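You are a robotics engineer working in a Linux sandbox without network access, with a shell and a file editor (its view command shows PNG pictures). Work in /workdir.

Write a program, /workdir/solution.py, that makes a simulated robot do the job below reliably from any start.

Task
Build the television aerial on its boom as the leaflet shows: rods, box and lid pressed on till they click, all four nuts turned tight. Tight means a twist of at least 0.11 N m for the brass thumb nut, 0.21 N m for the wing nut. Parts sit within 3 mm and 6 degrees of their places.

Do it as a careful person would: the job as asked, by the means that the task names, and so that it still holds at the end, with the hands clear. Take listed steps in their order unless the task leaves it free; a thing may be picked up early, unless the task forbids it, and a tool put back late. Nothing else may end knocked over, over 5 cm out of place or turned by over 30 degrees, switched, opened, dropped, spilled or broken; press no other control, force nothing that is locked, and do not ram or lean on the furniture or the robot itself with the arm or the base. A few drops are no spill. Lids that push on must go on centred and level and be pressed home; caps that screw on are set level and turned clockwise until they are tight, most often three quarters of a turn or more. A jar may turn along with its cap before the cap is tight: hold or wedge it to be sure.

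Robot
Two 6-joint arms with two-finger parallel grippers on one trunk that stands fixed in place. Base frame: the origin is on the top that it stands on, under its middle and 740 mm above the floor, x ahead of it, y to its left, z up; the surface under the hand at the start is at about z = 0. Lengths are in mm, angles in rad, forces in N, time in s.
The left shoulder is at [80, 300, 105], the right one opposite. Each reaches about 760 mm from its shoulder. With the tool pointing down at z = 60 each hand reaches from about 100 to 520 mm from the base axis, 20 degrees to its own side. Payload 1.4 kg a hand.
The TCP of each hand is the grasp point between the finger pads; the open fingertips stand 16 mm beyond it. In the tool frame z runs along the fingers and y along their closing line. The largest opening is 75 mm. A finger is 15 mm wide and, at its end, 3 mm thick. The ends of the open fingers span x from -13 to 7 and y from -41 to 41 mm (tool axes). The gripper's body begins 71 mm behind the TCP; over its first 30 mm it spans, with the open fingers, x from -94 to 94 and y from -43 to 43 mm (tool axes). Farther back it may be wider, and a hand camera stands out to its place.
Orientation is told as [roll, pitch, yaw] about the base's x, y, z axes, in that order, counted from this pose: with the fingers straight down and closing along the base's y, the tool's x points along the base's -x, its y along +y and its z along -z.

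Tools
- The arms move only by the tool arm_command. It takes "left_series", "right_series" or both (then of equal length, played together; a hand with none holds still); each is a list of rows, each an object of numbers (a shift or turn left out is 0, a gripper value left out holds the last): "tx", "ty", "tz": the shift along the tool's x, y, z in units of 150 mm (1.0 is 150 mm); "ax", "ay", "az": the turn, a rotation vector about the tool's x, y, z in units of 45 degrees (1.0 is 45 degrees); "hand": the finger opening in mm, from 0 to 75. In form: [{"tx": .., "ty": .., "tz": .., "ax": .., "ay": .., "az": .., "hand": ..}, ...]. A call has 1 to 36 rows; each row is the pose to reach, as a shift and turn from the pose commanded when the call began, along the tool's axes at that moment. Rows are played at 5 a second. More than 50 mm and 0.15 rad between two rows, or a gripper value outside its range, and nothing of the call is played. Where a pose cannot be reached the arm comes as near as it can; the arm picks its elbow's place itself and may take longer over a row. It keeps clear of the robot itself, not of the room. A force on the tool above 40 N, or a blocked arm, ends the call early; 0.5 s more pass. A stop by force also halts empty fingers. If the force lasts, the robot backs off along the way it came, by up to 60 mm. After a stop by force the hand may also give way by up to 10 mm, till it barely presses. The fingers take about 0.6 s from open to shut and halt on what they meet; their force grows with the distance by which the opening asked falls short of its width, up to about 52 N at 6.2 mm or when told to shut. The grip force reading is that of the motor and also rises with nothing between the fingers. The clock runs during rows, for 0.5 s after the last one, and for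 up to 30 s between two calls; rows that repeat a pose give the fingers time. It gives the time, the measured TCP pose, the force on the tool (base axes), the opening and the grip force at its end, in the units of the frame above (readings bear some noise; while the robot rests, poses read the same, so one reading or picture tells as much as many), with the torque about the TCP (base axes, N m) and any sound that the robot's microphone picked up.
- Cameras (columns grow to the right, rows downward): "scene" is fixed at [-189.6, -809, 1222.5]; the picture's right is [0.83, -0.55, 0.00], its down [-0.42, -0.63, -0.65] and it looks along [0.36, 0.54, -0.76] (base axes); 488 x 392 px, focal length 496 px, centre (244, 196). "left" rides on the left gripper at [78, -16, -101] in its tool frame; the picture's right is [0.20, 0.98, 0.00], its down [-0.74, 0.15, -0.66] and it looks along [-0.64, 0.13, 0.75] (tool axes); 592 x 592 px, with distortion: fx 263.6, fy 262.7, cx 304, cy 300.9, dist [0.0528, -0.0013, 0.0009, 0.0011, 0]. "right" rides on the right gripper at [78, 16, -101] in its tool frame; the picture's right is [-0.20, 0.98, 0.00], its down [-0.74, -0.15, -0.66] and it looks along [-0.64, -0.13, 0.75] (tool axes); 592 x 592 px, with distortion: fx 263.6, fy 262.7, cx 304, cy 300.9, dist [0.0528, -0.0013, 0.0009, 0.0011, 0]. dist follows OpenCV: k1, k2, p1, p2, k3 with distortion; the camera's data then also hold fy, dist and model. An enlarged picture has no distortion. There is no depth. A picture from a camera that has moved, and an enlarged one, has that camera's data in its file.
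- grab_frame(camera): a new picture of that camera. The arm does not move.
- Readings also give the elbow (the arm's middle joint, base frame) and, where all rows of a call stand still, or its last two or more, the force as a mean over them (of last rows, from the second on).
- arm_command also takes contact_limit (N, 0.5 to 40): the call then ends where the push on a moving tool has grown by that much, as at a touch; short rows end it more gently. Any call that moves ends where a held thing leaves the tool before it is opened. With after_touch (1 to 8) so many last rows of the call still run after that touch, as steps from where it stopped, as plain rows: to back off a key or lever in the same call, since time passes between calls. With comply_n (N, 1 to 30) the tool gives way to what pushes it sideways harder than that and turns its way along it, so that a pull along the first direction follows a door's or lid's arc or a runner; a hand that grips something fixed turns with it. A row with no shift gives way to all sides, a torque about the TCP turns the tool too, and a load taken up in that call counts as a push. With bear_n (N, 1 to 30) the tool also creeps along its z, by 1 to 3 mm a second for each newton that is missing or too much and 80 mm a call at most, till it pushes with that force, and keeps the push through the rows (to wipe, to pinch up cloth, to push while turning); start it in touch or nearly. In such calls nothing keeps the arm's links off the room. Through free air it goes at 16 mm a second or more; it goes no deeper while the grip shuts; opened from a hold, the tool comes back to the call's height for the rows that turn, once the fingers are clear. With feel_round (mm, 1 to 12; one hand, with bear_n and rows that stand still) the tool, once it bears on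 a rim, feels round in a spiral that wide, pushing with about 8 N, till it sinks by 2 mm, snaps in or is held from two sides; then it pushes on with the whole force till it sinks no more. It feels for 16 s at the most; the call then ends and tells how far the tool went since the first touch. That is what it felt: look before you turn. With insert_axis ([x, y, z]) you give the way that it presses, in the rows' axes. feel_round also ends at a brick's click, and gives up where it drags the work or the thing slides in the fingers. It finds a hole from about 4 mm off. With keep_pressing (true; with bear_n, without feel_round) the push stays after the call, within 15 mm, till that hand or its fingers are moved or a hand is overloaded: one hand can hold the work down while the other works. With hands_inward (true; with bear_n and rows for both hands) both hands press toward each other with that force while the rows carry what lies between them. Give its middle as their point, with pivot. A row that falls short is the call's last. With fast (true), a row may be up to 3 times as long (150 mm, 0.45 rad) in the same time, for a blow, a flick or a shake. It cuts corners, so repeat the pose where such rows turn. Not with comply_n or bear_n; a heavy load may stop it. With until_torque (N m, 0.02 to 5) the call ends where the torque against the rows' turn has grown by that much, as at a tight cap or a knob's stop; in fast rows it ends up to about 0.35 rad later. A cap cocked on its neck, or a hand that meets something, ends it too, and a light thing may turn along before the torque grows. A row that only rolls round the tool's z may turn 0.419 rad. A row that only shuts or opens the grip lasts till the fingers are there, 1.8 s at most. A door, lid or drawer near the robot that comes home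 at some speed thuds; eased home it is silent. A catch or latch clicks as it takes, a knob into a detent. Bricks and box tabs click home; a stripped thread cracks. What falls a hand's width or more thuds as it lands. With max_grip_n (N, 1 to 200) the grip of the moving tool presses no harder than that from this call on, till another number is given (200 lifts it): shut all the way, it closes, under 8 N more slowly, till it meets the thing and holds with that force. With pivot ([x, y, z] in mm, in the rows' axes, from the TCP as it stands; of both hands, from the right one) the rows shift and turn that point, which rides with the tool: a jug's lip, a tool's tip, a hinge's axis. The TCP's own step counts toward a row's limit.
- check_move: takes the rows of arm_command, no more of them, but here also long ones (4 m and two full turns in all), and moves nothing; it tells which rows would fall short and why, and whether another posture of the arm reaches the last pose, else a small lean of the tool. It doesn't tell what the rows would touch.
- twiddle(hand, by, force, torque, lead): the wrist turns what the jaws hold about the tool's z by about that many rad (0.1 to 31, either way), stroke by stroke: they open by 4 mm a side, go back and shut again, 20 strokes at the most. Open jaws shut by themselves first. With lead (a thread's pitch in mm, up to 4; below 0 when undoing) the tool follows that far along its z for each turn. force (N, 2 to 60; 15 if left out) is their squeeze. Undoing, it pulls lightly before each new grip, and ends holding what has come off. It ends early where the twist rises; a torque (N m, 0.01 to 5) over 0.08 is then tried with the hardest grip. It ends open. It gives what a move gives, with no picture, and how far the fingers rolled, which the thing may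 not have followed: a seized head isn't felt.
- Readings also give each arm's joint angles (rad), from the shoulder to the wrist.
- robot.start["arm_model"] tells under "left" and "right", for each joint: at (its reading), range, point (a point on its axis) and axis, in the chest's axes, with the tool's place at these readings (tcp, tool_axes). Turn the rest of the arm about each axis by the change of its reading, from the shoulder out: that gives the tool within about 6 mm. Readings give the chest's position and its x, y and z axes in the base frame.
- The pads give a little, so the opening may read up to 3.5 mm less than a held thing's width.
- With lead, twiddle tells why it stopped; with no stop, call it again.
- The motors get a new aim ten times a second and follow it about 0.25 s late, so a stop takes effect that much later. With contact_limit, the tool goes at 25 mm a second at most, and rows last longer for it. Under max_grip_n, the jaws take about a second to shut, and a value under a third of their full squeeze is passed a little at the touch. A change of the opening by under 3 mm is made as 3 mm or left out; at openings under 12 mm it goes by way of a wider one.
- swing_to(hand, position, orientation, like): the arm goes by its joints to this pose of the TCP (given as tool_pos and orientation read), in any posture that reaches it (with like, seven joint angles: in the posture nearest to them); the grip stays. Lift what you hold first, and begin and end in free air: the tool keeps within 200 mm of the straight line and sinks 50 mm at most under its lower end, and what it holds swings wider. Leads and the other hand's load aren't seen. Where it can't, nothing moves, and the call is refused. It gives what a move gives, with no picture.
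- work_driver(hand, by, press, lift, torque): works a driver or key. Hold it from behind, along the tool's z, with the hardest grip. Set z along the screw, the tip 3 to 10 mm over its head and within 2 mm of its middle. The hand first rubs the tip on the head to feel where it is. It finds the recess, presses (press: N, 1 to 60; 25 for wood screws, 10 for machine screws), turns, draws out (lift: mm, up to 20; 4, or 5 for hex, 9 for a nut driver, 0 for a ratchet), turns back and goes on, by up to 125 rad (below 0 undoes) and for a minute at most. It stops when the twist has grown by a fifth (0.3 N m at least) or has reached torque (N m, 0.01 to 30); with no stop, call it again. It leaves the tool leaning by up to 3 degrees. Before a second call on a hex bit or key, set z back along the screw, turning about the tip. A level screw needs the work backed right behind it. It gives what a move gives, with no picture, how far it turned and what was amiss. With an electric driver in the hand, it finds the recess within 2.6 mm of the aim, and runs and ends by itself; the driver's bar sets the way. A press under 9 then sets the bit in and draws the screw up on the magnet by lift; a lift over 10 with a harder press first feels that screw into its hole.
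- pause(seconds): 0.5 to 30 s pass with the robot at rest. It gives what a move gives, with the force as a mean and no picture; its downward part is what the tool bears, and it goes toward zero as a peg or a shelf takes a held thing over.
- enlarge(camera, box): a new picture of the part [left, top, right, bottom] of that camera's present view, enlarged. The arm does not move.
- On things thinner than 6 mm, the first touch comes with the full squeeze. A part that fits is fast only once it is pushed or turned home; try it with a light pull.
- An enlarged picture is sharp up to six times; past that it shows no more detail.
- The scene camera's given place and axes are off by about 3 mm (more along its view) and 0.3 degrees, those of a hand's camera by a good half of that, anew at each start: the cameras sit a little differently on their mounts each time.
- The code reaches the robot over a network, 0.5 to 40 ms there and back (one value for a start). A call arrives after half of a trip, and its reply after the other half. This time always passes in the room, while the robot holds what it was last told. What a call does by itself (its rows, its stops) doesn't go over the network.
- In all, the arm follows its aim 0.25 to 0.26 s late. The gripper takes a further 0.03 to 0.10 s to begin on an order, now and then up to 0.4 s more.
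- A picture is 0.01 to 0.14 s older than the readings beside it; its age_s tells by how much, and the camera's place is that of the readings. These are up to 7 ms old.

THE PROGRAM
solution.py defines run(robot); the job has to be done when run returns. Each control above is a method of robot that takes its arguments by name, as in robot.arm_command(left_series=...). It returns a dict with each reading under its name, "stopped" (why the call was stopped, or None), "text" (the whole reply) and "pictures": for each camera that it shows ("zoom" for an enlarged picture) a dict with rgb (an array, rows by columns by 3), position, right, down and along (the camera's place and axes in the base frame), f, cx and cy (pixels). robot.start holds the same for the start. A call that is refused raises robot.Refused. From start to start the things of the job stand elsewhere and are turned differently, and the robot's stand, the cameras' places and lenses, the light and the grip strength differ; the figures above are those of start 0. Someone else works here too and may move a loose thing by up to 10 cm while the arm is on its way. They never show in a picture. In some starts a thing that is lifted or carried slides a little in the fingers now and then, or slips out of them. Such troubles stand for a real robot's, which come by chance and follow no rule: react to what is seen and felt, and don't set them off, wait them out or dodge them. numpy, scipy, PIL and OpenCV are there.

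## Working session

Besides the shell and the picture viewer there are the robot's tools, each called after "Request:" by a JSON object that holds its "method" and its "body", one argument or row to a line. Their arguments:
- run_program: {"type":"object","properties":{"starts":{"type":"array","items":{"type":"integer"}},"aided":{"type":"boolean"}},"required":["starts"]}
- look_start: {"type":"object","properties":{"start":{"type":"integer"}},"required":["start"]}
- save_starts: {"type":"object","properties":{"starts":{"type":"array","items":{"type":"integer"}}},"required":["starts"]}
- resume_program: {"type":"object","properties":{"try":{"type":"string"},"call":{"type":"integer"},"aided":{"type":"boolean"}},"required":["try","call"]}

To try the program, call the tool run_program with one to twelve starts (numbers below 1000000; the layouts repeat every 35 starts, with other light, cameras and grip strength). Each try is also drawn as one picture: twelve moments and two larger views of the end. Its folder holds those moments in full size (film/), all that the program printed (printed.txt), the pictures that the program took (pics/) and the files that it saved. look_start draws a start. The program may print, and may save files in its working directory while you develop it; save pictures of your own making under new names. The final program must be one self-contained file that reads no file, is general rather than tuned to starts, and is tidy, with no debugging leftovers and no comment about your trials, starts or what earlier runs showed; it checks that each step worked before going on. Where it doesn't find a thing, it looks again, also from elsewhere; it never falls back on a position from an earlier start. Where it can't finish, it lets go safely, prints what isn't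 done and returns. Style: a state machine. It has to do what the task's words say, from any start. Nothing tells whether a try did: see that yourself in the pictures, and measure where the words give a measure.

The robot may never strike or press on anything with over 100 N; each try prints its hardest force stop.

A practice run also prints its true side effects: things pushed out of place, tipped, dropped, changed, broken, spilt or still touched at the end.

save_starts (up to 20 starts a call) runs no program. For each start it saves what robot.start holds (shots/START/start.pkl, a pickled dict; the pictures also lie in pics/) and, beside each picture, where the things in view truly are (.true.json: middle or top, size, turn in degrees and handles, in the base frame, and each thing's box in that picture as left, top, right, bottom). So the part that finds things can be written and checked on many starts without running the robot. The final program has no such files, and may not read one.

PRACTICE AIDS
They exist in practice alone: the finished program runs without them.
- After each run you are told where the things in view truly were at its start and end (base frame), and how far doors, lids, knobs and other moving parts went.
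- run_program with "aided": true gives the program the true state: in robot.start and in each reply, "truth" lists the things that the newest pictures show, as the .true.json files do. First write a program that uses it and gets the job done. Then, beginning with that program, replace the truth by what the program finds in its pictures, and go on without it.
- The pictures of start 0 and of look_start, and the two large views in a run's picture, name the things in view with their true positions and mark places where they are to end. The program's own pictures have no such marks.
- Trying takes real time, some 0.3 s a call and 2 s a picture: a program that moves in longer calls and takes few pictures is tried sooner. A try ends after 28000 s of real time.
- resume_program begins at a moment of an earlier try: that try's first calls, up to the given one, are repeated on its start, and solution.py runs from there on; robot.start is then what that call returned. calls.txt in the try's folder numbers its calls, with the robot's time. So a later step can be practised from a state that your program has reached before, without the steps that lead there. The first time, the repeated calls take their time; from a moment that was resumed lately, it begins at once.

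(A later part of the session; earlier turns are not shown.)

```bash
cd /workdir && cat src/c_vision.py src/d_arm.py
```

```text
# ---------------------------------------------------------------------------
# Pictures, and fitting a shape's edges to them
# ---------------------------------------------------------------------------

class View:
    """One picture, with its lens and the pose of its camera in the base frame."""

    def __init__(self, picture):
        self.rgb = np.asarray(picture["rgb"], np.uint8)
        self.size = np.array(self.rgb.shape[1::-1])
        self.f = np.array([picture["f"], picture.get("fy", picture["f"])])
        self.centre = np.array([picture["cx"], picture["cy"]]) - 0.5
        self.dist = np.array(picture.get("dist", np.zeros(5)), float)
        axes = np.array([picture["right"], picture["down"], picture["along"]]).T
        self.pose = pose(picture["position"], Rotation.from_matrix(axes).as_matrix())
        smooth = np.log(cv2.GaussianBlur(self.rgb.astype(np.float32), (0, 0), 0.9) + 14)
        self.colour = cv2.transform(smooth, np.float32([[.3, .5, .2], [1, -1, 0], [.5, .5, -1]]))

    def pixels(self, C):
        """Pixels of points given in the camera's frame."""
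        k1, k2, p1, p2, _ = self.dist
        depth = np.maximum(C[..., 2], 1.0)
        x, y = C[..., 0] / depth, C[..., 1] / depth
        r2 = np.minimum(x * x + y * y, 6.0)
        k = 1 + r2 * (k1 + k2 * r2)
        return np.stack([x * k + 2 * p1 * x * y + p2 * (r2 + 2 * x * x),
                         y * k + 2 * p2 * x * y + p1 * (r2 + 2 * y * y)], -1) * self.f + self.centre

    def project(self, P):
        return self.pixels(carry(inv(self.pose), P))

    def rays(self, uv):
        """Directions in the base frame of the given pixels."""
        uv = np.asarray(uv, float)
        C = np.concatenate([(uv - self.centre) / self.f, np.ones(uv.shape[:-1] + (1,))], -1)
        for _ in range(8):
            C[..., :2] += 0.85 * (uv - self.pixels(C)) / self.f
        return C @ self.pose[:3, :3].T

    def inside(self, uv, border=0):
        return np.all((uv >= border) & (uv <= self.size - 1 - border), axis=-1)

    @functools.lru_cache(8)
    def padded_field(self, shrink):
        return np.pad(self.edge_field(shrink), ((32, 33), (32, 33), (0, 0)))

    @functools.lru_cache(2)
    def edge_field(self, shrink):
        """Cosine and sine of twice the gradient's angle, faded out where there is no clear edge."""
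        small = cv2.resize(self.colour, None, fx=shrink, fy=shrink, interpolation=cv2.INTER_AREA)
        gx, gy = cv2.Sobel(small, cv2.CV_32F, 1, 0) / 8, cv2.Sobel(small, cv2.CV_32F, 0, 1) / 8
        xx, xy, yy = (gx * gx).sum(2), (gx * gy).sum(2), (gy * gy).sum(2)
        return cv2.GaussianBlur(np.dstack([xx - yy, 2 * xy]) / (xx + yy + 0.03 ** 2)[..., None], (0, 0), 0.8)

    def sharpness(self):
        return np.linalg.norm(np.hypot(cv2.Sobel(self.colour, -1, 1, 0), cv2.Sobel(self.colour, -1, 0, 1)), axis=2) / 8

    def ground(self, uv, z):
        """Where the lines of sight of these pixels come down to a height."""
        rays = self.rays(uv)
        return self.pose[:3, 3] + rays * ((z - self.pose[2, 3]) / np.minimum(rays[..., 2:], -0.05))

    def cover(self, solids):
        """Which pixels show any of these convex solids."""
        mask = np.zeros(self.size[::-1], np.uint8)
        for points in solids:
            C = carry(inv(self.pose), points)
            if len(C) <= 8:
                C = np.linspace(C[:, None], C[None], 12).reshape(-1, 3)
            C = C[C[:, 2] > np.maximum(0.4 * np.hypot(C[:, 0], C[:, 1]), 15)]
            if len(C):
                cv2.fillConvexPoly(mask, cv2.convexHull(np.rint(self.pixels(C) * 4).astype(np.int32)), 1, shift=2)
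        return mask

    def read(self, uv, image=None):
        uv = np.ascontiguousarray(uv, np.float32)
        flat = cv2.remap(self.colour if image is None else image, uv.reshape(len(uv), -1, 2), None,
                         cv2.INTER_LINEAR, borderMode=cv2.BORDER_REPLICATE)
        return flat.reshape(uv.shape[:-1] + (-1,))


@dataclass
class Outline:
    """Points on the visible edges of a shape, with their directions, in the shape's frame."""
    points: np.ndarray
    ways: np.ndarray
    tones: np.ndarray
    inward: np.ndarray


def outline(shape, T, view, blockers=(), count=300):
    """Sample the edges that the view shows of the shape at pose T, save those behind blockers."""
    eye = carry(inv(T), view.pose[:3, 3])
    a, b, n1, n2 = (shape.edges[:, i:i + 3] for i in (0, 3, 6, 9))
    front1, front2 = (np.einsum("ij,ij->i", n, eye - a) / np.linalg.norm(eye - a, axis=1) for n in (n1, n2))
    rim = (front1 > 0) != (front2 > 0)
    shown = np.flatnonzero(rim | ((np.minimum(front1, front2) > 0.05) & (shape.edges[:, 12] > 0)))
    to_camera = inv(view.pose) @ T
    a, b = a[shown], b[shown]
    span = np.linalg.norm(np.cross(b - a, (a + b) / 2 - eye), axis=1) / np.linalg.norm((a + b) / 2 - eye, axis=1)
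    span *= shape.edges[shown, 13]
    ends = np.cumsum(span + 1e-9)
    at = (np.arange(8 * count) + 0.5) * ends[-1] / (8 * count)
    k = np.searchsorted(ends, at)
    P = b[k] + (a[k] - b[k]) * ((ends[k] - at) / (span[k] + 1e-9))[:, None]
    C = carry(to_camera, P)
    keep = np.flatnonzero((C[:, 2] > 25) & view.inside(view.pixels(C), 5))
    if len(keep):
        weight = np.cumsum(1 / C[keep, 2])
        keep = keep[np.unique(np.searchsorted(weight, (np.arange(count) + 0.5) * weight[-1] / count))]
        keep = keep[~shape.hides(P[keep], eye)]
    for other, place in blockers:
        M = inv(place) @ T
        keep = keep[~other.hides(carry(M, P[keep]), carry(M, eye), 0.5)]
    k = k[keep]
    ways = (b - a)[k] / np.linalg.norm((b - a)[k], axis=1, keepdims=True)
    return Outline(P[keep], ways, shape.tones[shown[k]], -(n1 + n2)[shown[k]] * rim[shown[k], None])


def trace(line, T, view):
    """Pixels and unit normals of an outline at pose T, and the pixels to a millimetre."""
    M = inv(view.pose) @ T
    C = carry(M, line.points)
    uv = view.pixels(C)
    way = view.pixels(C + 0.2 * line.ways @ M[:3, :3].T) - uv
    way /= np.linalg.norm(way, axis=1, keepdims=True) + 1e-12
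    return uv, np.c_[-way[:, 1], way[:, 0]], view.f[0] / C[:, 2]


def contrast(view, uv, normal, reach):
    """Offsets along each normal, and the strength of the edge at each of them."""
    offsets = np.arange(-reach - 1, reach + 2.0)
    spots = uv[:, None] + offsets[None, :, None] * normal[:, None]
    side = 1.5 * np.c_[normal[:, 1], -normal[:, 0]][:, None]
    profile = (view.read(spots - side) + view.read(spots) + view.read(spots + side)) / 3
    return offsets[1:-1], np.linalg.norm(profile[:, 2:] - profile[:, :-2], axis=2) / 2


def edge_offsets(view, uv, normal, spread):
    """Offset (px) of the likeliest edge near each point, and how clear that edge is (0 to 1)."""
    offsets, strength = contrast(view, uv, normal, int(min(3 * spread.max() + 2, 60)))
    mid = strength[:, 1:-1]
    clear = mid ** 2 / (mid ** 2 + 0.03 ** 2) * ((mid >= strength[:, :-2]) & (mid > strength[:, 2:]))
    best = np.argmax(clear * mid ** 0.4 * np.exp(-0.5 * (offsets[1:-1] / spread[:, None]) ** 2), axis=1)
    i = np.arange(len(uv))
    low, top, high = strength[i, best], strength[i, best + 1], strength[i, best + 2]
    fine = np.clip(0.5 * (high - low) / np.maximum(2 * top - low - high, 1e-6), -0.5, 0.5)
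    return offsets[best + 1] + fine, clear[i, best]


def slopes(line, T, view, normal):
    """How far each outline point moves along its normal (px) for a nudge of the pose."""
    arm = line.points @ T[:3, :3].T
    C = carry(inv(view.pose), arm + T[:3, 3])
    uv = view.pixels(C)
    g = np.stack([np.einsum("ij,ij->i", view.pixels(C + 0.1 * e) - uv, normal) for e in view.pose[:3, :3]], 1) / 0.1
    return np.c_[g, np.cross(arm, g)]


@dataclass
class Fit:
    pose: np.ndarray
    score: float            # share of the outline that lies on clear edges
    seen: int               # number of outline points
    info: np.ndarray        # information matrix of a nudge, from the pictures alone


def trust(shift_mm, turn_deg, axes=np.eye(3)):
    """Information matrix of a nudge with these standard deviations along the given axes."""
    sigma = np.r_[np.broadcast_to(shift_mm, 3), np.broadcast_to(turn_deg, 3) * DEG]
    both = np.kron(np.eye(2), axes)
    return both @ np.diag(sigma ** -2.0) @ both.T


def fit(shape, start, views, prior, blockers=(), spreads=(1.5, 1.0, 0.6, 0.35, 0.2, 0.2), expected=None, count=300):
    """Move the shape from its start pose until its edges lie on those of the views.

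    The spreads (mm) tell how far an edge is sought in each round; the prior ties the result to the
    expected pose."""
    T, expected = start, start if expected is None else expected
    result = Fit(T, 0.0, 0, np.zeros((6, 6)))
    for i, spread in enumerate(spreads):
        if i % 2 == 0:
            lines = [(view, outline(shape, T, view, blockers, count)) for view in views]
        rows = []
        for view, line in lines:
            if len(line.points) > 3:
                uv, normal, scale = trace(line, T, view)
                width = np.hypot(spread * scale, 0.7)
                offset, clear = edge_offsets(view, uv, normal, width)
                sigma = np.hypot(0.06 * scale, 0.25) * math.sqrt(count / 25)
                rows.append(np.c_[slopes(line, T, view, normal), offset, clear, width, sigma])
        if not rows:
            break
        rows = np.vstack(rows)
        J, (offset, clear, width, sigma) = rows[:, :6], rows[:, 6:].T
        d = np.zeros(6)
        for tight in (2.0, 1.3, 1.0, 0.8):
            good = clear / (1 + ((offset - J @ d) / (tight * width)) ** 2) ** 2
            info = (J.T * (good / sigma ** 2)) @ J
            d = np.linalg.solve(info + prior, J.T @ (good * offset / sigma ** 2) + prior @ gap(T, expected))
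        T = nudge(T, d)
        result = Fit(T, float(np.mean(clear * (np.abs(offset - J @ d) < 1.2 * width))), len(rows), info)
    return result


def match(line, poses, view, spread):
    """For each pose, the share of the outline that lies on edges, give or take spread (mm)."""
    M = inv(view.pose) @ np.array(poses)
    C = np.einsum("kij,nj->kni", M[:, :3, :3], line.points) + M[:, None, :3, 3]
    uv = view.pixels(C)
    way = view.pixels(C + 0.2 * np.einsum("kij,nj->kni", M[:, :3, :3], line.ways)) - uv
    way /= np.linalg.norm(way, axis=2, keepdims=True) + 1e-12
    shrink = min(1.0, 1.5 * np.median(C[..., 2]) / (spread * view.f[0]))
    across = view.read((uv + 0.5) * shrink - 0.5, view.edge_field(shrink))
    return np.mean((way[..., 1] ** 2 - way[..., 0] ** 2) * across[..., 0] - 2 * way[..., 0] * way[..., 1] * across[..., 1], 1)


def sweep(line, T, view, reach, grain):
    """Shift an outline across the view, by up to reach mm in steps of about grain mm, to where it matches best.

    Returns the score, and the pose with its pixel before and after the shift."""
    uv, normal, scales = trace(line, T, view)
    scale, inside = np.median(scales), view.inside(uv)
    shrink = min(1.0, 1.25 ** -round(math.log(grain * scale, 1.25)))
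    n = min(int(reach * scale * shrink) + 1, 30)
    windows = np.lib.stride_tricks.sliding_window_view(view.padded_field(shrink), (2 * n + 1, 2 * n + 1), (0, 1))
    u, v = np.rint((uv[inside] + 0.5) * shrink - 0.5).astype(int).T + 32 - n
    turns = np.c_[normal[:, 0] ** 2 - normal[:, 1] ** 2, 2 * normal[:, 0] * normal[:, 1]][inside].astype(np.float32)
    dy, dx = np.mgrid[-n:n + 1, -n:n + 1]
    score = np.tensordot(turns, windows[v, u], 2) / len(uv) * (1 - 0.1 * (dx ** 2 + dy ** 2) / n ** 2)
    best, middle = np.argmax(score), uv.mean(0)
    return score.flat[best], (T, middle, middle + np.array([dx.flat[best], dy.flat[best]]) / shrink)


def swung(view, T, was, now):
    """The pose, swung about the camera so that what showed at one pixel shows at another."""
    eye, (was, now) = view.pose[:3, 3], view.rays([was, now])
    return pose(eye, rot(cross(unit(was), unit(now)))) @ pose(-eye) @ T


def slide(shape, starts, view, reach, blockers=(), count=160, keep=3):
    """The poses at which the shape matches best, when shifted across the view by up to reach mm from each start."""
    lines = [(outline(shape, T, view, blockers, count), T) for T in starts]
    found = [sweep(line, T, view, reach, reach / 24) for line, T in lines if len(line.points) >= 10]
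    return [swung(view, *shifted) for _, shifted in sorted(found, key=lambda item: -item[0])[:keep]]


def seek(shape, expected, view, covariance, blockers=(), count=400):
    """Fit a shape whose pose is known within this covariance, from the likeliest of many starts."""
    line = outline(shape, expected, view, blockers, 200)
    if len(line.points) < 10:
        return Fit(expected, 0.0, 0, np.zeros((6, 6)))
    middle = carry(expected, line.points.mean(0))
    to_middle, ray = lever(middle - expected[:3, 3]), unit(middle - view.pose[:3, 3])
    there = to_middle @ covariance @ to_middle.T
    across = np.eye(3) - np.outer(ray, ray)
    reach = 1.7 * math.sqrt(np.linalg.eigvalsh(across @ there[:3, :3] @ across)[-1])
    spin, step = 1.5 * math.sqrt(ray @ there[3:, 3:] @ ray), 1.5 / line.points.std(0).max()
    turned = [pose(middle) @ turn(ray, k * step) @ pose(-middle) @ expected
              for k in range(-int(spin / step), int(spin / step) + 1)]
    starts = [expected] + slide(shape, turned, view, max(reach, 1.5), blockers)
    first = min(max(reach / 3, 1.0), 4.0)
    fits = [fit(shape, T, [view], np.linalg.inv(covariance), blockers, np.geomspace(first, 0.25, 8), expected, count)
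            for T in starts]
    return max(fits, key=lambda found: found.score)


# ---------------------------------------------------------------------------
# An arm: its kinematics, the errors of its readings, and moving it in spite of friction
# ---------------------------------------------------------------------------

LINKS = np.array([(0, 0, 0), (20, 0, 105), (0, 0, 264), (-60, 0, 245), (0, 0, 74), (0, 0, 0)], float)
WRIST_TO_TCP = np.array([44.0, 0.0, 166.4])
STIFFNESS = np.array([80, 80, 80, 10, 10, 10.0])                    # N m / rad
PLAY = np.array([2.6, 0.5, 0.3, 1.0, 1.6, 0.7]) * 1e-3              # rad, between a motor and its link
JUMP = 5e-3                                                         # rad, of a joint that breaks loose
# Errors of the readings: six joint zeros (rad), the base's place (mm), and four joints' sag (rad / N m).
ERROR_MEAN = np.r_[np.zeros(9), np.array([0.08, 0.0, 0.44, 0.45]) * DEG]
ERROR_SPREAD = np.r_[np.array([1, 1, 1, 2.5, 2.5, 2.5]) * DEG, 5, 5, 4, np.array([0.04, 0.06, 0.15, 0.3]) * DEG]


class Trouble(Exception):
    """A step has not gone as planned."""


def turns_about(axis, angles):
    """Rotation matrices about the x, y or z axis (0, 1 or 2)."""
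    i, j = (axis + 1) % 3, (axis + 2) % 3
    R = np.zeros(np.shape(angles) + (3, 3))
    R[..., axis, axis] = 1
    R[..., i, i] = R[..., j, j] = np.cos(angles)
    R[..., j, i] = np.sin(angles)
    R[..., i, j] = -np.sin(angles)
    return R


class Kinematics:
    """All methods take one posture or pose, or a stack of them."""

    def __init__(self, model, chest):
        joints = [0, 1, 3, 4, 5, 6]
        self.base = np.r_[np.add(model["point"][0], chest)[:2], 0.0]
        self.mirror = math.copysign(1, self.base[1])
        self.limits = np.array(model["range"])[joints].T
        self.signs = np.array([-self.mirror, 1, 1, 1, -self.mirror, -self.mirror])
        self.errors = ERROR_MEAN.copy()

    def chain(self, q):
        """The tool's pose as the robot reckons it, and each joint's place and axis."""
        angles = (q - np.array([0, 0, 0, 0, math.pi / 2, 0])) * self.signs
        R, p, places, axes = np.eye(3), self.base + np.zeros(q.shape[:-1] + (3,)), [], []
        for i, axis in enumerate((2, 1, 1, 1, 0, 2)):
            p = p + R @ LINKS[i]
            R = R @ turns_about(axis, angles[..., i])
            places.append(p)
            axes.append(R[..., axis] * self.signs[i])
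        T = np.zeros(q.shape[:-1] + (4, 4))
        T[..., :3, :3], T[..., :3, 3], T[..., 3, 3] = R, p + R @ WRIST_TO_TCP, 1
        return T, np.stack(places, -2), np.stack(axes, -2)

    def roll(self, q):
        """How far the hand is turned clockwise about its z."""
        return q[..., 5] * self.signs[5]

    def jacobian(self, q):
        T, places, axes = self.chain(q)
        return np.concatenate([np.cross(axes, T[..., None, :3, 3] - places), axes], -1).swapaxes(-1, -2)

    def strain(self, q, force):
        """How far beyond the posture the joints have to aim for the tool to push with this force (N)."""
        return np.sum(self.jacobian(q)[..., :3, :] * np.asarray(force)[..., None], -2) / 1000 / STIFFNESS

    def weight_torques(self, q):
        """Torques (N m) of the arm's own weight on its four middle joints."""
        T, places, axes = self.chain(q)
        ends = np.concatenate([places[..., 2:, :], T[..., None, :3, 3]], -2)
        middles, masses = (places[..., 1:, :] + ends) / 2, np.array([1.2, 1.0, 0.4, 0.4, 0.7])
        moments = [np.einsum("k,...kj->...j", masses[i:], middles[..., i:, :] - places[..., i + 1, None, :])
                   for i in range(4)]
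        return np.sum(np.cross(np.stack(moments, -2), -9.81e-3 * Z) * axes[..., 1:5, :], -1)

    def bend(self, q):
        """True joint angles less the read ones."""
        bend = self.errors[:6] + np.zeros_like(q)
        bend[..., 1:5] += self.errors[9:] * self.weight_torques(q)
        return bend

    def pose_at(self, q):
        """The tool's true pose at these readings."""
        T = self.chain(q + self.bend(q))[0]
        T[..., :3, 3] += self.errors[6:9]
        return T

    def error_slopes(self, q):
        """The tool's nudge for a unit of each error."""
        J = self.jacobian(q + self.bend(q))
        return np.c_[J, np.eye(6, 3), J[:, 1:5] * self.weight_torques(q)]

    def solve(self, T):
        """The readings at which the tool truly has this pose, and their margin to the joints' ends (rad)."""
        R = T[..., :3, :3]
        x, y, z = np.moveaxis(T[..., :3, 3] - R @ WRIST_TO_TCP - self.base - self.errors[6:9], -1, 0)
        azimuth = np.arctan2(y, x)
        R = turns_about(2, -azimuth) @ R
        pitch = np.arctan2(R[..., 0, 2], R[..., 2, 2]) % (2 * math.pi)
        out = np.hypot(x, y) - LINKS[4, 2] * np.sin(pitch) - LINKS[1, 0]
        up = z - LINKS[4, 2] * np.cos(pitch) - LINKS[1, 2]
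        upper, fore = norm(LINKS[2]), norm(LINKS[3])
        stretch = (out ** 2 + up ** 2 - upper ** 2 - fore ** 2) / (2 * upper * fore)
        fold = np.arccos(np.clip(stretch, -1, 1))
        shoulder = np.arctan2(out, up) - np.arctan2(fore * np.sin(fold), upper + fore * np.cos(fold))
        elbow = fold - math.atan2(LINKS[3, 0], LINKS[3, 2])
        q = np.stack([azimuth, shoulder, elbow, pitch - shoulder - elbow, -np.arcsin(np.clip(R[..., 1, 2], -1, 1)),
                      np.arctan2(R[..., 1, 0], R[..., 1, 1])], -1) * self.signs
        q[..., 4] += math.pi / 2
        q -= self.bend(q - self.bend(q))
        margin = np.minimum(q - self.limits[0], self.limits[1] - q).min(-1)
        return q, np.minimum(margin, np.minimum(1.5 * (0.985 - stretch), shoulder + 0.75))


def line_between(A, B, step_mm=30.0, step_rad=0.1):
    """Poses along the straight way from A to B, without A."""
    d = gap(A, B)
    n = max(1, math.ceil(max(norm(d[:3]) / step_mm, norm(d[3:]) / step_rad)))
    return np.array([nudge(A, d * k / n) for k in range(1, n + 1)])


class Arm(Kinematics):
    """The motors stop short of their aim by their friction, so each row leads its goal by that much."""

    def __init__(self, robot, side):
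        super().__init__(robot.start["arm_model"][side], robot.start["chest position"])
        self.robot, self.side = robot, side
        self.mount = CAMERA[side]
        self.friction = np.array([4.5, 13, 11, 12, 11, 9]) * 1e-3
        self.droop = np.zeros(6)
        self.slack = np.zeros(6)              # on which side of its play each link is, -1 to 1
        self.motors = None
        self.note(robot.start)
        self.aim, self.aim_known = self.motors.copy(), False
        self.hand = self.opening

    def note(self, reply):
        """Take over the readings of a reply."""
        motors = np.array(reply[self.side + "_joint angles"])[[0, 1, 3, 4, 5, 6]]
        if self.motors is not None:
            self.slack = np.clip(self.slack + (motors - self.motors) / PLAY, -1, 1)
        self.motors, self.q = motors, motors - PLAY * self.slack
        self.pose = self.pose_at(self.q)
        self.opening = reply[self.side + "_finger_gap"]
        self.force = np.array(reply.get(self.side + "_mean force", reply[self.side + "_contact_force"]))
        self.reply = reply

    def call(self, tool, **arguments):
        try:
            reply = getattr(self.robot, tool)(**arguments)
        except self.robot.Refused as refusal:
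            raise Trouble(f"{tool} was refused: {refusal}") from refusal
        if self.side + "_joint angles" in reply:
            self.note(reply)
        return reply

    def send(self, aims, hand=None, **options):
        """Play these joint aims as rows.  Returns why the robot stopped early, or None."""
        for first in range(0, len(aims), 36):
            chunk = np.array(aims[first:first + 36])
            rows = []
            for T in inv(self.chain(self.aim)[0]) @ self.chain(chunk)[0]:
                numbers = np.r_[T[:3, 3] / 150, rotvec(T[:3, :3]) / (45 * DEG)]
                rows.append(dict(zip(("tx", "ty", "tz", "ax", "ay", "az"), numbers.tolist())))
            if hand is not None:
                rows[0]["hand"] = self.hand = float(hand)
            stopped = self.call("arm_command", **{self.side + "_series": rows}, **options)["stopped"]
            self.aim = chunk[-1]
            if stopped:
                self.aim, self.aim_known = self.motors.copy(), False
                return stopped
        return None

    def anchor(self):
        """Give the robot an absolute aim, where the arm is now.  Only for free air."""
        aim = np.clip(self.motors, self.limits[0] + 0.02, self.limits[1] - 0.02)
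        T = self.chain(aim)[0]
        self.call("swing_to", hand=self.side, position=T[:3, 3].tolist(), like=np.insert(aim, 2, 0).tolist(),
                  orientation=Rotation.from_matrix(T[:3, :3] @ DOWN).as_euler("xyz").tolist())
        self.aim, self.aim_known = aim, True

    def follow(self, path, push=(0, 0, 0), free=False, **options):
        """Go through these postures.  push gives a force (N) to bear with, for all rows or for each."""
        path = np.atleast_2d(path)
        loads = self.strain(path, push)
        held, way, aims = self.q.copy(), np.zeros(6), []
        for q, load in zip(path, loads):
            moves = np.abs(q - held) > 2e-3
            way[moves], held[moves] = np.sign(q - held)[moves], q[moves]
            aims.append(held + way * (self.friction + PLAY) + load - self.droop)
        rest = aims[-1] - way * self.friction
        before, rows = self.aim, []
        for aim in aims + [aims[-1], rest]:
            aim = np.clip(aim, self.limits[0] + 0.003, self.limits[1] - 0.003)
            distance, angle = apart(*self.chain(np.array([before, aim]))[0])
            n = 1 + int(max(distance / 44, angle / 0.13))
            rows += [before + (aim - before) * k / n for k in range(1, n + 1)]
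            before = aim
        start = self.q
        stopped = self.send(rows, **options)
        if free and self.aim_known:
            miss = self.q - path[-1]
            if np.abs(miss).max() > 0.035:
                self.aim_known = False
            else:
                far = np.abs(path[-1] - (path[-3] if len(path) > 2 else start)) > 0.01
                self.friction = np.clip(self.friction - 0.15 * far * way * miss, 0.002, 0.04)
                self.droop += 0.15 * far * miss
        return stopped

    def glide(self, T, step_mm=30.0, step_rad=0.1, **options):
        """Take the tool to a pose along a straight line."""
        path, margin = self.solve(line_between(self.pose, T, step_mm, step_rad))
        if margin.min() < -0.03:
            raise Trouble("a pose is out of reach")
        return self.follow(path, **options)

    def inch(self, steps):
        """Turn single joints by a little.  They stick and then jump, so each is led more and more until it has gone."""
        way = np.sign(steps) * (np.abs(steps) > JUMP / 2)
        goal = self.q + steps
        for lead in (0.5, 0.7, 0.9, 1.1, 1.3, 1.6, 2.0, None):
            going = (way * (goal - self.q) > JUMP / 2) & (lead is not None)
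            aim = np.where(going, goal + way * (PLAY + (lead or 0) * self.friction), self.motors) - self.droop
            stopped = way.any() and self.send([np.where(way != 0, aim, self.aim)])
            if stopped or not going.any():
                return stopped

    def settle(self, T, within=1.0):
        """Correct what is left between the tool and a pose close by."""
        if apart(self.pose, T)[0] > within:
            self.inch(self.solve(T)[0] - self.q)

    def grip(self, opening, **options):
        """Open or shut the fingers, and give them time to get there."""
        self.send([self.aim] * 4, hand=opening, **options)

    def look(self, points=None, border=1.15):
        """A picture of the hand's camera; enlarged round these points, if any are given."""
        box_px = None if points is None else self.frame_round(points, border)
        if box_px is None:
            view = View(self.call("grab_frame", camera=self.side)["pictures"][self.side])
        else:
            view = View(self.call("enlarge", camera=self.side, box=box_px)["pictures"]["zoom"])
        view.pose = self.pose @ self.mount
        return view

    def frame_round(self, points, border):
        """The square part of the picture that holds these points, or None if that is most of it."""
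        uv = self.lens.pixels(carry(inv(self.pose @ self.mount), points))
        low, high = np.clip(uv.min(0), 0, self.lens.size), np.clip(uv.max(0), 0, self.lens.size)
        side = max(border * (high - low).max(), self.lens.size[0] / 6)
        if side > 0.75 * self.lens.size[0]:
            return None
        corner = np.clip((low + high - side) / 2, 0, self.lens.size - side)
        return [int(v) for v in (*corner, *(corner + side))]

    def lens(self):
        return View(self.robot.start["pictures"][self.side])
```

```bash
cd /workdir && cat src/e_room.py src/f_calib.py src/g_parts.py
```

```text
# ---------------------------------------------------------------------------
# Obstacles, as maps of heights, and ways between them
# ---------------------------------------------------------------------------

WORK_AREA = ((-265, 435), (-505, 600))       # the table's free part, in the boom's frame
PARKED = np.array([-1.55, -0.1, 1.35, 1.2, math.pi / 2, 0.0])


class Heights:
    """The height of the obstacles over each square millimetre, with each widened by a margin."""
    CORNER, SIZE = np.array([-300, -1200]), (1300, 2400)

    def __init__(self, solids, margin):
        self.cells = np.zeros(self.SIZE, np.int16)
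        for points in sorted(solids, key=lambda p: p[:, 2].max()):
            rim = cv2.convexHull(np.rint((points[:, :2] - self.CORNER)[:, ::-1] * 8).astype(np.int32))
            top = math.ceil(points[:, 2].max() - 0.3)
            cv2.fillConvexPoly(self.cells, rim, top, shift=3)
            cv2.polylines(self.cells, [rim], True, top, round(2 * margin), shift=3)

    def above(self, P):
        """How far each point lies above the obstacles."""
        i, j = np.moveaxis(np.clip(np.rint(P[..., :2] - self.CORNER), 0, np.subtract(self.SIZE, 1)).astype(int), -1, 0)
        return P[..., 2] - self.cells[i, j]

    def clearance(self, points, poses):
        """The least height of the points above the obstacles, at each of the poses."""
        return self.above(carry_all(poses, points)).min(-1)


def solids_of(shape, T):
    return [carry(T, piece.points) for piece in shape.pieces]


def slab(xs, ys, top):
    return np.array([(x, y, top) for x in xs for y in ys], float)


def furniture(boom, leaflet):
    """What stands round the work: the cradle, the leaflet, the wall, and other people's kits."""
    (_, back), (right, left) = WORK_AREA
    room = [slab((back + 25, 700), (-1500, 1500), 900),
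            slab((-130, back), (right - 30, -1500), 70), slab((230, back), (right - 200, -1500), 300),
            slab((-300, back), (left + 130, 1500), 170), slab((230, back), (left + 130, 1500), 300)]
    stand = [slab((x, 190), (-217, 217), (x + 14) * 265 / 142) for x in range(-4, 140, 10)]
    return ([carry(boom, points) for points in room] + [carry(leaflet, points) for points in stand]
            + solids_of(BOOM, boom) + solids_of(STEP, boom))


class Obstacles:
    """What one arm has to keep clear of while the other is parked."""

    def __init__(self, arm, solids):
        self.arm = arm
        x, y, _ = arm.base
        solids = solids + [circle((x, y, 150), Z, 48), circle((x, -y, 450), Z, 70),
                           slab((x - 70, x + 80), (-y, -y * 2.5), 550), slab((-200, 55), (-90, 90), 500),
                           slab((x - 40, x + 40), (y - 102, y + 102), 8), slab((x - 40, x + 40), (-y - 102, -y + 102), 8)]
        self.tight, self.loose = Heights(solids, 1.5), Heights(solids, 9)

    def room(self, P):
        """How far the points lie above the obstacles, at the least; 0 if one of them is close beside an obstacle."""
        return np.minimum(self.tight.above(P).min(-1), np.maximum(self.loose.above(P).min(-1), 0))

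    def bulk_clearance(self, q, T, opening):
        """Of the hand's body, the wrist and the forearm."""
        places = self.arm.chain(q)[1]
        round_it = np.array([(0, 0, -40), (35, 0, -20), (-35, 0, -20), (0, 40, -20), (0, -40, -20)])
        links = [places[..., 3:4, :] * (1 - t) + places[..., 2:3, :] * t + round_it for t in (0, 0.3, 0.6)]
        return self.room(np.concatenate(links + [carry_all(T, hand_points(round(opening))[1])], -2))

    def far_clearance(self, q, T, opening, load=None):
        """Of the whole hand, and of the points that it carries."""
        points = hand_points(round(opening))[0][::3]
        points = points if load is None else np.r_[points, load]
        return np.minimum(self.room(carry_all(T, points)), self.bulk_clearance(q, T, opening))

    def routes(self, start, goal):
        """Corner postures of the ways to try: leaning the arm back more and more, then by a detour."""
        def raised(q, lean):
            return np.r_[q[0], max(q[1] - lean, min(q[1], -0.45)), q[2:]]

        leans = sorted(itertools.product((0, 0.12, 0.3, 0.55), repeat=2), key=sum)
        for a, b in leans:
            yield [start, raised(start, a), raised(goal, b), goal]
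        dice = np.random.default_rng(0)
        for k in range(150):
            a, b = leans[k % len(leans)]
            first, last = raised(start, a), raised(goal, b)
            middle = np.r_[0.0, PARKED[1:]] if k % 3 else (first + last) / 2
            vias = [np.where(dice.random(6) < 0.5, q, middle + dice.normal(0, 0.002 * k, 6)) for q in (first, last)]
            yield [start, first, *np.clip(vias, self.arm.limits[0] + 0.05, self.arm.limits[1] - 0.05), last, goal]

    def way_to(self, goal, opening, load=None):
        """Postures that lead to the goal, clear of everything."""
        arm, best = self.arm, (math.inf, None)
        ends = np.array([arm.q, goal])
        needed = np.clip(self.far_clearance(ends, arm.pose_at(ends), opening, load) - 2, 0, 15)
        for corners in self.routes(*ends):
            path = joint_path(arm, corners, 10)
            gone = 10.0 * np.arange(len(path))
            wanted = np.minimum(np.minimum(needed[0] + 0.2 * gone, needed[1] + 0.2 * gone[::-1]), 15)
            clear = self.far_clearance(path, arm.pose_at(path), opening, load)
            short = (wanted - clear + 20 * (clear < 0))[1:].max(initial=0)
            best = min(best, (short, corners), key=lambda item: item[0])
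            if short <= 0:
                break
        if best[0] > 10:
            raise Trouble("there is no clear way")
        return joint_path(arm, best[1], 36)


def joint_path(kinematics, corners, step_mm):
    """Postures between the corners, so close that no point of the hand moves much more than a step."""
    path = []
    for a, b in zip(corners, corners[1:]):
        T = kinematics.chain(np.linspace(a, b, 5))[0]
        moves = np.array([apart(A, B) for A, B in zip(T, T[1:])]).max(0) * 4
        path += list(np.linspace(a, b, 1 + math.ceil(max(moves[0], 330 * moves[1]) / step_mm))[1:])
    return np.array(path or [corners[-1]])


def tool_axes(heading, lean=0.0, roll=0.0, side_lean=0.0):
    """The tool pointing down, rolled about itself, then leaned outward along the heading."""
    return rot(Z * heading) @ rot(-Y * lean) @ rot(X * side_lean) @ rot(Z * roll) @ DOWN


# ---------------------------------------------------------------------------
# Finding the boom, and learning from it how far the arms' readings are off
# ---------------------------------------------------------------------------

JOINT_NOISE = 0.09 * DEG


def scan_table(shape, view, xs, ys, step):
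    """Where on the table, between these bounds, an upright and unturned shape matches the view best."""
    found = [(0.0, shift(xs[0], ys[0], 0))]
    for middle in range(int(ys[0]) + 25, int(ys[1]), 50):
        line = outline(shape, shift(np.mean(xs), middle, 0), view, count=400)
        poses = [shift(x, y, 0) for x in np.arange(*xs, step) for y in np.arange(middle - 25, middle + 25, step)]
        if len(line.points) > 100:
            scores = match(line, poses, view, step)
            found.append((scores.max(), poses[np.argmax(scores)]))
    start = max(found, key=lambda item: item[0])[1]
    result = fit(shape, start, [view], trust((10, 10, 2), (0.2, 0.2, 1.5)), spreads=step * np.geomspace(1.2, 0.3, 6))
    return level(result.pose), result.score


def scene_view(robot, points=None):
    """A picture of the scene camera; enlarged round these points, if any are given."""
    if points is None:
        return View(robot.grab_frame(camera="scene")["pictures"]["scene"])
    lens = View(robot.start["pictures"]["scene"])
    uv = np.clip(lens.project(points), 0, lens.size)
    size = lens.size * max(np.max(np.ptp(uv, axis=0) / lens.size), 1 / 6)
    corner = np.clip((uv.min(0) + uv.max(0) - size) / 2, 0, lens.size - size)
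    return View(robot.enlarge(camera="scene", box=[int(v) for v in (*corner, *(corner + size))])["pictures"]["zoom"])


def boom_stripe(views, xs, ys):
    """Where the views show a bright grey stripe as long as the boom, beside the cradle's dark flank.

    Bare table counts against a place, and what is hidden by an arm does not count."""
    x, y = np.meshgrid(xs, ys, indexing="ij")
    stripe = bare = np.zeros(x.shape)
    for view in views:
        spots = [view.project(np.stack([x + dx, y, 0 * x + z], -1))
                 for dx, z in ((-38, 0), (-17, 7), (0, BOOM_TOP), (18, BOOM_TOP))]
        near, flank, top, beyond = (view.read(uv) for uv in spots)
        signs = [(top - flank)[..., 0] / 2, (near - flank)[..., 0], (top - beyond)[..., 0], (near - top)[..., 2]]
        stripe = np.maximum(stripe, np.clip(np.min(signs, axis=0) / 0.08, 0, 1) * view.inside(spots[2]))
        bare = np.maximum(bare, (np.minimum(top, flank)[..., 2] > 0.15) * view.inside(spots[2]))
    share = cv2.blur(stripe - 0.5 * bare * (1 - stripe), (int(555 / (ys[1] - ys[0])) | 1, 3), borderType=cv2.BORDER_CONSTANT)
    i, j = np.unravel_index(np.argmax(share), share.shape)
    return xs[i], ys[j], share[i, j]


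def find_boom(robot):
    """The boom's rough pose from the scene camera, and the share of its length that shows there."""
    views = [View(robot.start["pictures"]["scene"]), scene_view(robot)]
    x, y, _ = boom_stripe(views, np.arange(150, 520, 2.0), np.arange(-900, 900, 4.0))
    views[1] = scene_view(robot, slab((x - 60, x + 60), (y - 450, y + 450), 0))
    x, y, share = boom_stripe(views, x + np.arange(-20, 20, 1.5), y + np.arange(-550, 550, 2.0))
    return shift(x, y, 0), share


def level(T):
    """The pose on the table that is nearest to T."""
    return pose((*T[:2, 3], 0), rot(Z * math.atan2(T[1, 0], T[0, 0])))


def mount_camera(arm):
    """Find where the camera sits on the hand, from the way that it sees the open fingers."""
    arm.grip(75)
    shape = fingers(round(arm.opening, 1))
    view = arm.look(carry(arm.pose, shape.points[shape.points[:, 2] > -20]), 1.25)
    view.pose = CAMERA[arm.side]
    found = max((fit(shape, start, [view], trust(2, 0.17), spreads=(3, 2, 1.5, 1, 0.6, 0.3, 0.2), expected=np.eye(4))
                 for start in [np.eye(4)] + slide(shape, [np.eye(4)], view, 7)), key=lambda f: f.score)
    if found.score > 0.6:
        arm.mount = inv(found.pose) @ CAMERA[arm.side]
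    return found.score > 0.6


class Calibration:
    """Least squares over both arms' errors and the boom's place on the table."""

    def __init__(self, arms, boom):
        self.arms, self.boom, self.sightings = arms, boom, []
        self.mean = np.r_[ERROR_MEAN, ERROR_MEAN, boom[:2, 3], math.atan2(boom[1, 0], boom[0, 0])]
        self.spread = np.r_[ERROR_SPREAD, ERROR_SPREAD, 12, 18, 0.5 * DEG]
        self.values, self.covariance = self.mean.copy(), np.diag(self.spread ** 2)

    def slopes(self, arm, q):
        """How the boom, as seen from this posture, departs from its pose with each unknown, and by noise."""
        to_boom = lever(self.boom[:3, 3] - arm.pose_at(q)[:3, 3])
        own = to_boom @ arm.error_slopes(q)
        A = np.zeros((6, len(self.values)))
        first = self.arms.index(arm) * len(ERROR_MEAN)
        A[:, first:first + len(ERROR_MEAN)], A[:, -3:] = own, -np.eye(6)[:, [0, 1, 5]]
        return A, JOINT_NOISE ** 2 * own[:, :6] @ own[:, :6].T + to_boom @ np.linalg.inv(trust(0.3, 0.05)) @ to_boom.T

    def doubt(self, arm):
        """Covariance of the boom's pose as this arm's camera would see it now."""
        A, noise = self.slopes(arm, arm.q)
        return A @ self.covariance @ A.T + noise

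    def slide_along(self, arm, view):
        """An end of the boom may have been hidden from the scene camera: try places all along its line."""
        hand = [(gripper(round(arm.opening)), arm.pose)]
        fits = [seek(BOOM, self.boom @ shift(0, y, 0), view, 2 * self.doubt(arm), hand) for y in range(-160, 161, 40)]
        found = max(fits, key=lambda f: f.score)
        if found.score > 0.55 and abs(found.pose[1, 3] - self.boom[1, 3]) > 35:
            self.boom[1, 3] = self.mean[-2] = self.values[-2] = found.pose[1, 3]
        return found.score > 0.55

    def sight(self, arm, view):
        """Find the boom in a view and add that to what is known.  Returns whether it was found."""
        doubt = self.doubt(arm)
        prior = np.linalg.inv(4 * doubt)
        found = seek(BOOM, self.boom, view, 4 * doubt, [(gripper(round(arm.opening)), arm.pose)])
        if found.score < 0.55 or found.seen < 150:
            return False
        info = found.info + 0.02 * prior
        seen = nudge(self.boom, np.linalg.solve(info, (found.info + prior) @ gap(self.boom, found.pose)))
        self.sightings.append((arm, arm.q, inv(arm.pose) @ seen, np.linalg.inv(info)))
        self.solve()
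        return True

    def solve(self):
        for _ in range(3):
            H, g = np.diag(self.spread ** -2.0), (self.mean - self.values) / self.spread ** 2
            for arm, q, seen, covariance in self.sightings:
                A, noise = self.slopes(arm, q)
                miss, W = gap(arm.pose_at(q) @ seen, self.boom), np.linalg.inv(covariance + noise)
                left = miss if len(self.sightings) > 8 else 0 * miss
                W = W / (1 + left @ W @ left / 30)
                H, g = H + A.T @ W @ A, g + A.T @ W @ miss
            self.covariance = np.linalg.inv(H)
            self.values = self.values + self.covariance @ g
            self.boom = pose((*self.values[-3:-1], 0), rot(Z * self.values[-1]))
            for arm, errors in zip(self.arms, np.split(self.values[:-3], 2)):
                arm.errors = errors
                arm.note(arm.reply)


# ---------------------------------------------------------------------------
# The kinds of parts, and telling them in a picture
# ---------------------------------------------------------------------------

DENSITY = {"metal": 2.7, "steel": 7.8, "brass": 8.5}
HALF_TURN = turn(Z, math.pi)


class Kind:
    """core: height of the middle of its bulk; spread: how far from there it is still thick;
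    spins: in how many equal steps it can be turned about its z and be the same;
    rock: from how great a tilt it falls back to standing upright, with room to spare."""

    def __init__(self, name, shape, count, colour, core, spread, spins=2, rock=7):
        self.name, self.shape, self.count, self.colour, self.rock = name, shape, count, colour, rock * DEG
        self.core, self.spread = core * Z, spread
        self.twins = [turn(Z, 2 * math.pi * k / spins) for k in range(spins)]
        self.skin, self.fine_skin = shape.skin(4), shape.skin(1.5)
        masses = [piece.volume * DENSITY.get(piece.tone, 1.2) for piece in shape.pieces]
        self.balance = np.average([piece.points.mean(0) for piece in shape.pieces], 0, masses)
        self.rests = self.find_rests()

    def find_rests(self):
        """The poses in which the part stays lying on a table, with its core over the origin."""
        points, rests, downs = self.shape.points, [], []
        planes = np.unique(ConvexHull(points).equations.round(3), axis=0)
        for *down, offset in planes[np.argsort(planes[:, 2])]:
            down = unit(down)
            T = pose(R=rot(X * math.pi if down[2] > 0.9999 else unit(cross(down, -Z)) * angle_between(down, -Z)))
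            P, balance = carry(T, points), carry(T, self.balance)
            foot = P[P[:, 2] < P[:, 2].min() + 0.15, :2] - balance[:2]
            steady = cv2.pointPolygonTest(cv2.convexHull(foot.astype(np.float32)), (0, 0), True)
            if steady > 0.1 * (balance[2] - P[:, 2].min()) and all(angle_between(down, d) > 0.2 for d in downs):
                downs += [twin[:3, :3] @ down for twin in self.twins]
                rests.append(shift(*-carry(T, self.core)[:2], -P[:, 2].min()) @ T)
        return rests

    def dropped(self, T, view, floor):
        """The pose of rest on the floor that looks most like T in the view."""
        rest = self.settled(T, floor)
        core = carry(rest, self.core)
        return pose(view.ground(view.project(carry(T, self.core)), core[2]) - core) @ rest

    def settled(self, T, floor=0.0):
        """The pose of rest on the floor that is nearest to T."""
        twin, rest = max(itertools.product(self.twins, self.rests), key=lambda pair: (T @ pair[0])[2, :3] @ pair[1][2, :3])
        M = (T @ twin)[:3, :3] @ rest[:3, :3].T
        yaw = math.atan2(M[1, 0] - M[0, 1], M[0, 0] + M[1, 1])
        return shift(*carry(T, self.core)[:2], floor) @ turn(Z, yaw) @ rest @ inv(twin)


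ROD = Kind("rod", rod_shape(64, "black"), 8, "grey", 5, 14)
REFLECTOR = Kind("reflector", rod_shape(115, "red"), 1, "red", 5, 14)
BLOCK = Kind("clamp block", block_shape(), 1, "grey", 11, 30)
STRAP = Kind("strap", strap_shape(), 1, "grey", 6, 32)
WING_NUT = Kind("wing nut", wing_nut_shape(), 2, "grey", 9, 15, rock=25)
THUMB_NUT = Kind("thumb nut", thumb_nut_shape(), 2, "yellow", 8.5, 9, spins=20)
BASE = Kind("box base", base_shape(), 1, "yellow", 4, 25)
DIPOLE = Kind("dipole", dipole_shape(), 1, "grey", 14, 14, spins=1)
DIPOLE.rests.append(np.eye(4))               # level, on its wooden step
BOARD = Kind("board", board_shape(), 1, "green", 3, 22)
LID = Kind("lid", lid_shape(), 1, "yellow", 17.5, 25)
UNKNOWN = Kind("unknown thing", Shape(tube((0, 0, 0), (0, 0, 30), 15, "black")), 0, "any", 8, 0, spins=20)
KINDS = (BLOCK, STRAP, WING_NUT, BASE, DIPOLE, BOARD, THUMB_NUT, LID, REFLECTOR, ROD)


@dataclass(eq=False)
class Part:
    kind: Kind
    pose: np.ndarray
    score: float = 0.0
    detail: float = 0.0     # pixels to a millimetre, when it was last seen
    held: bool = False
    mounted: bool = False

    @property
    def core(self):
        return carry(self.pose, self.kind.core)


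@dataclass
class Spot:
    """A patch of a picture that is not bare table, round its thickest point."""
    middle: np.ndarray
    pixels: np.ndarray
    thickness: float        # mm
    colour: str
    place: np.ndarray


def disc(radius):
    return cv2.getStructuringElement(cv2.MORPH_ELLIPSE, (2 * max(1, round(radius)) + 1,) * 2)


def find_spots(view, ignored, wooden):
    """The patches that differ from the table and are thicker than a rod's tube, the thickest first.

    Where the wooden step shows, only a patch's colour counts."""
    samples = view.colour[::8, ::8][ignored[::8, ::8] == 0]
    if len(samples) < 100:
        return []
    off = view.colour - np.median(samples, axis=0)
    grid = (np.stack(np.meshgrid(np.arange(16), np.arange(16)), -1) + 0.5) * view.size / 16
    depths = carry(inv(view.pose), view.ground(grid, 9))[..., 2].astype(np.float32)
    pixel = cv2.resize(depths, view.size.tolist()) / view.f[0]
    odd = (view.sharpness > 0.04) | (np.abs(off[..., 2]) > 0.14) | (np.abs(off[..., 1]) > 0.16)
    odd &= (wooden == 0) | (np.abs(off[..., 1] - 0.1) > 0.17) | (off[..., 2] > 0.2)
    odd = cv2.morphologyEx(odd.astype(np.uint8), cv2.MORPH_CLOSE, disc(2))
    gaps = cv2.connectedComponents(1 - odd, connectivity=4)[1]
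    odd = (odd | (np.bincount(gaps.ravel(), pixel.ravel() ** 2) < 200)[gaps]) & (ignored == 0)
    thickness = 2 * (cv2.distanceTransform(odd, cv2.DIST_L2, 5) - 2) * pixel
    labels, spots = cv2.connectedComponents(odd)[1], []
    while thickness.max() > 8:
        row, column = np.unravel_index(np.argmax(thickness), thickness.shape)
        v, u = np.nonzero(labels == labels[row, column])
        away, thick = np.hypot(u - column, v - row) * pixel[row, column], thickness[row, column]
        _, red, yellow = off[v, u][away < thick / 2 + 6].T
        shares = {"red": 2 * np.mean(red > 0.4), "green": np.mean(red < -0.35), "yellow": np.mean(yellow > 0.2), "grey": 0.15}
        spots.append(Spot(np.array([column, row]), np.c_[u, v][away < 26], thick, max(shares, key=shares.get),
                          view.ground((column, row), 9)))
        thickness[v[away < 14 + thick / 2], u[away < 14 + thick / 2]] = 0
    return spots


def fit_lying(kind, T, view, blockers, floor, reach=2.5, count=150):
    """Fit a part that lies about as T tells; if that fails, let it lean on a blocker that it touches."""
    rest, spreads = kind.settled(T, floor), np.geomspace(reach, 0.3, 6)
    flat = fit(kind.shape, rest, [view], trust((8, 8, 1.2), (0.7, 0.7, 10)), blockers, spreads, count=count)
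    if flat.score > 0.75 or all(shape.distance(carry(inv(place) @ T, kind.skin)).min() > 4 for shape, place in blockers):
        return flat
    leaning = fit(kind.shape, T, [view], trust((8, 8, 4), 10), blockers, np.geomspace(1.5 * reach, 0.3, 10), rest, count)
    sunk = carry(leaning.pose, kind.shape.points)[:, 2].min() < -4
    return flat if sunk or leaning.score < flat.score + 0.1 else leaning


def explains(kind, found, view, spot):
    """How well a fitted part accounts for a spot: by its own edges, by covering the spot, and by the spot's edges."""
    u, v = spot.pixels.T
    shown = cv2.dilate(view.cover(solids_of(kind.shape, found.pose)), disc(4))
    drawn = np.zeros(view.size[::-1], np.uint8)
    uv = np.rint(view.project(carry(found.pose, outline(kind.shape, found.pose, view, count=500).points))).astype(int)
    drawn[uv[:, 1], uv[:, 0]] = 1
    edges = np.average(cv2.dilate(drawn, disc(3))[v, u], weights=(view.sharpness[v, u] > 0.045) + 1e-6)
    return found.score * (0.4 + 0.4 * shown[v, u].mean() + 0.2 * edges) * min(1.0, found.seen / 60) * shown[tuple(spot.middle[::-1])]


def recognise(view, spot, kinds, blockers, floor):
    """The parts that may be what shows at a spot, the likeliest first."""
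    guesses = []
    for kind in kinds:
        for number, rest in enumerate(kind.rests):
            at = shift(*view.ground(spot.middle, floor + carry(rest, kind.core)[2])[:2], floor)
            fine = np.linspace(-15, 15, 3 + int(kind.shape.radius / 7))[:-1] * DEG
            for yaw in np.arange(0, 360 / (min(len(kind.twins), 12) if rest[2, 2] ** 2 > 0.99 else 1), 30) * DEG:
                line = outline(kind.shape, at @ turn(Z, yaw) @ rest, view, count=70)
                if len(line.points) > 20:
                    swept = [sweep(line, at @ turn(Z, yaw + a) @ rest, view, kind.spread, 1.2) for a in fine]
                    guesses.append((*max(swept, key=lambda item: item[0]), kind, number))
    parts, tried = [], []
    for _, shifted, kind, number in sorted(guesses, key=lambda guess: -guess[0]):
        if tried.count((kind, number)) < 2 and sum(k is kind for k, _ in tried) < 3:
            tried.append((kind, number))
            found = fit_lying(kind, kind.dropped(swung(view, *shifted), view, floor), view, blockers, floor)
            likely = 0.9 if found.pose[2, 2] < -0.5 else 1.0
            parts.append(Part(kind, found.pose, likely * explains(kind, found, view, spot)))
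    return sorted(parts, key=lambda part: -part.score)


@dataclass(eq=False)
class Seat:
    """Where a part belongs, and how it is fixed there: "rests", "clicks" or "screws"."""
    kind: Kind
    place: tuple            # from the middle of the boom's top
    entry: float            # how far above its seat the part first meets what guides it
    fixing: str
    key: tuple = (0, 0, 0)  # the point of the part that has to be aligned
    part: Part = None

    def pose(self, boom):
        return boom @ shift(0, 0, BOOM_TOP) @ shift(*self.place)


def seats():
    """In the order of the leaflet."""
    clamp = np.mean(STUDS)
    return [Seat(BLOCK, (0, clamp, 0), 44, "rests"), Seat(STRAP, (0, clamp, 22), 22, "rests"),
            *[Seat(WING_NUT, (0, y, 26), 18, "screws") for y in STUDS],
            Seat(BASE, (0, BOX_HOLE, 0), 12, "clicks"), Seat(DIPOLE, (0, BOX_HOLE + 35.4, 0), 17.4, "rests", (0, -35.4, 8.6)),
            Seat(BOARD, (0, BOX_HOLE, 13.1), 12.9, "rests"),
            *[Seat(THUMB_NUT, (x, BOX_HOLE, 14.7), 11.3, "screws") for x in TERMINALS],
            Seat(LID, (0, BOX_HOLE, 2), 12, "clicks"), Seat(REFLECTOR, (0, REFLECTOR_HOLE, 0), 11, "clicks"),
            *[Seat(ROD, (0, y, 0), 11, "clicks") for y in ROD_HOLES]]
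```

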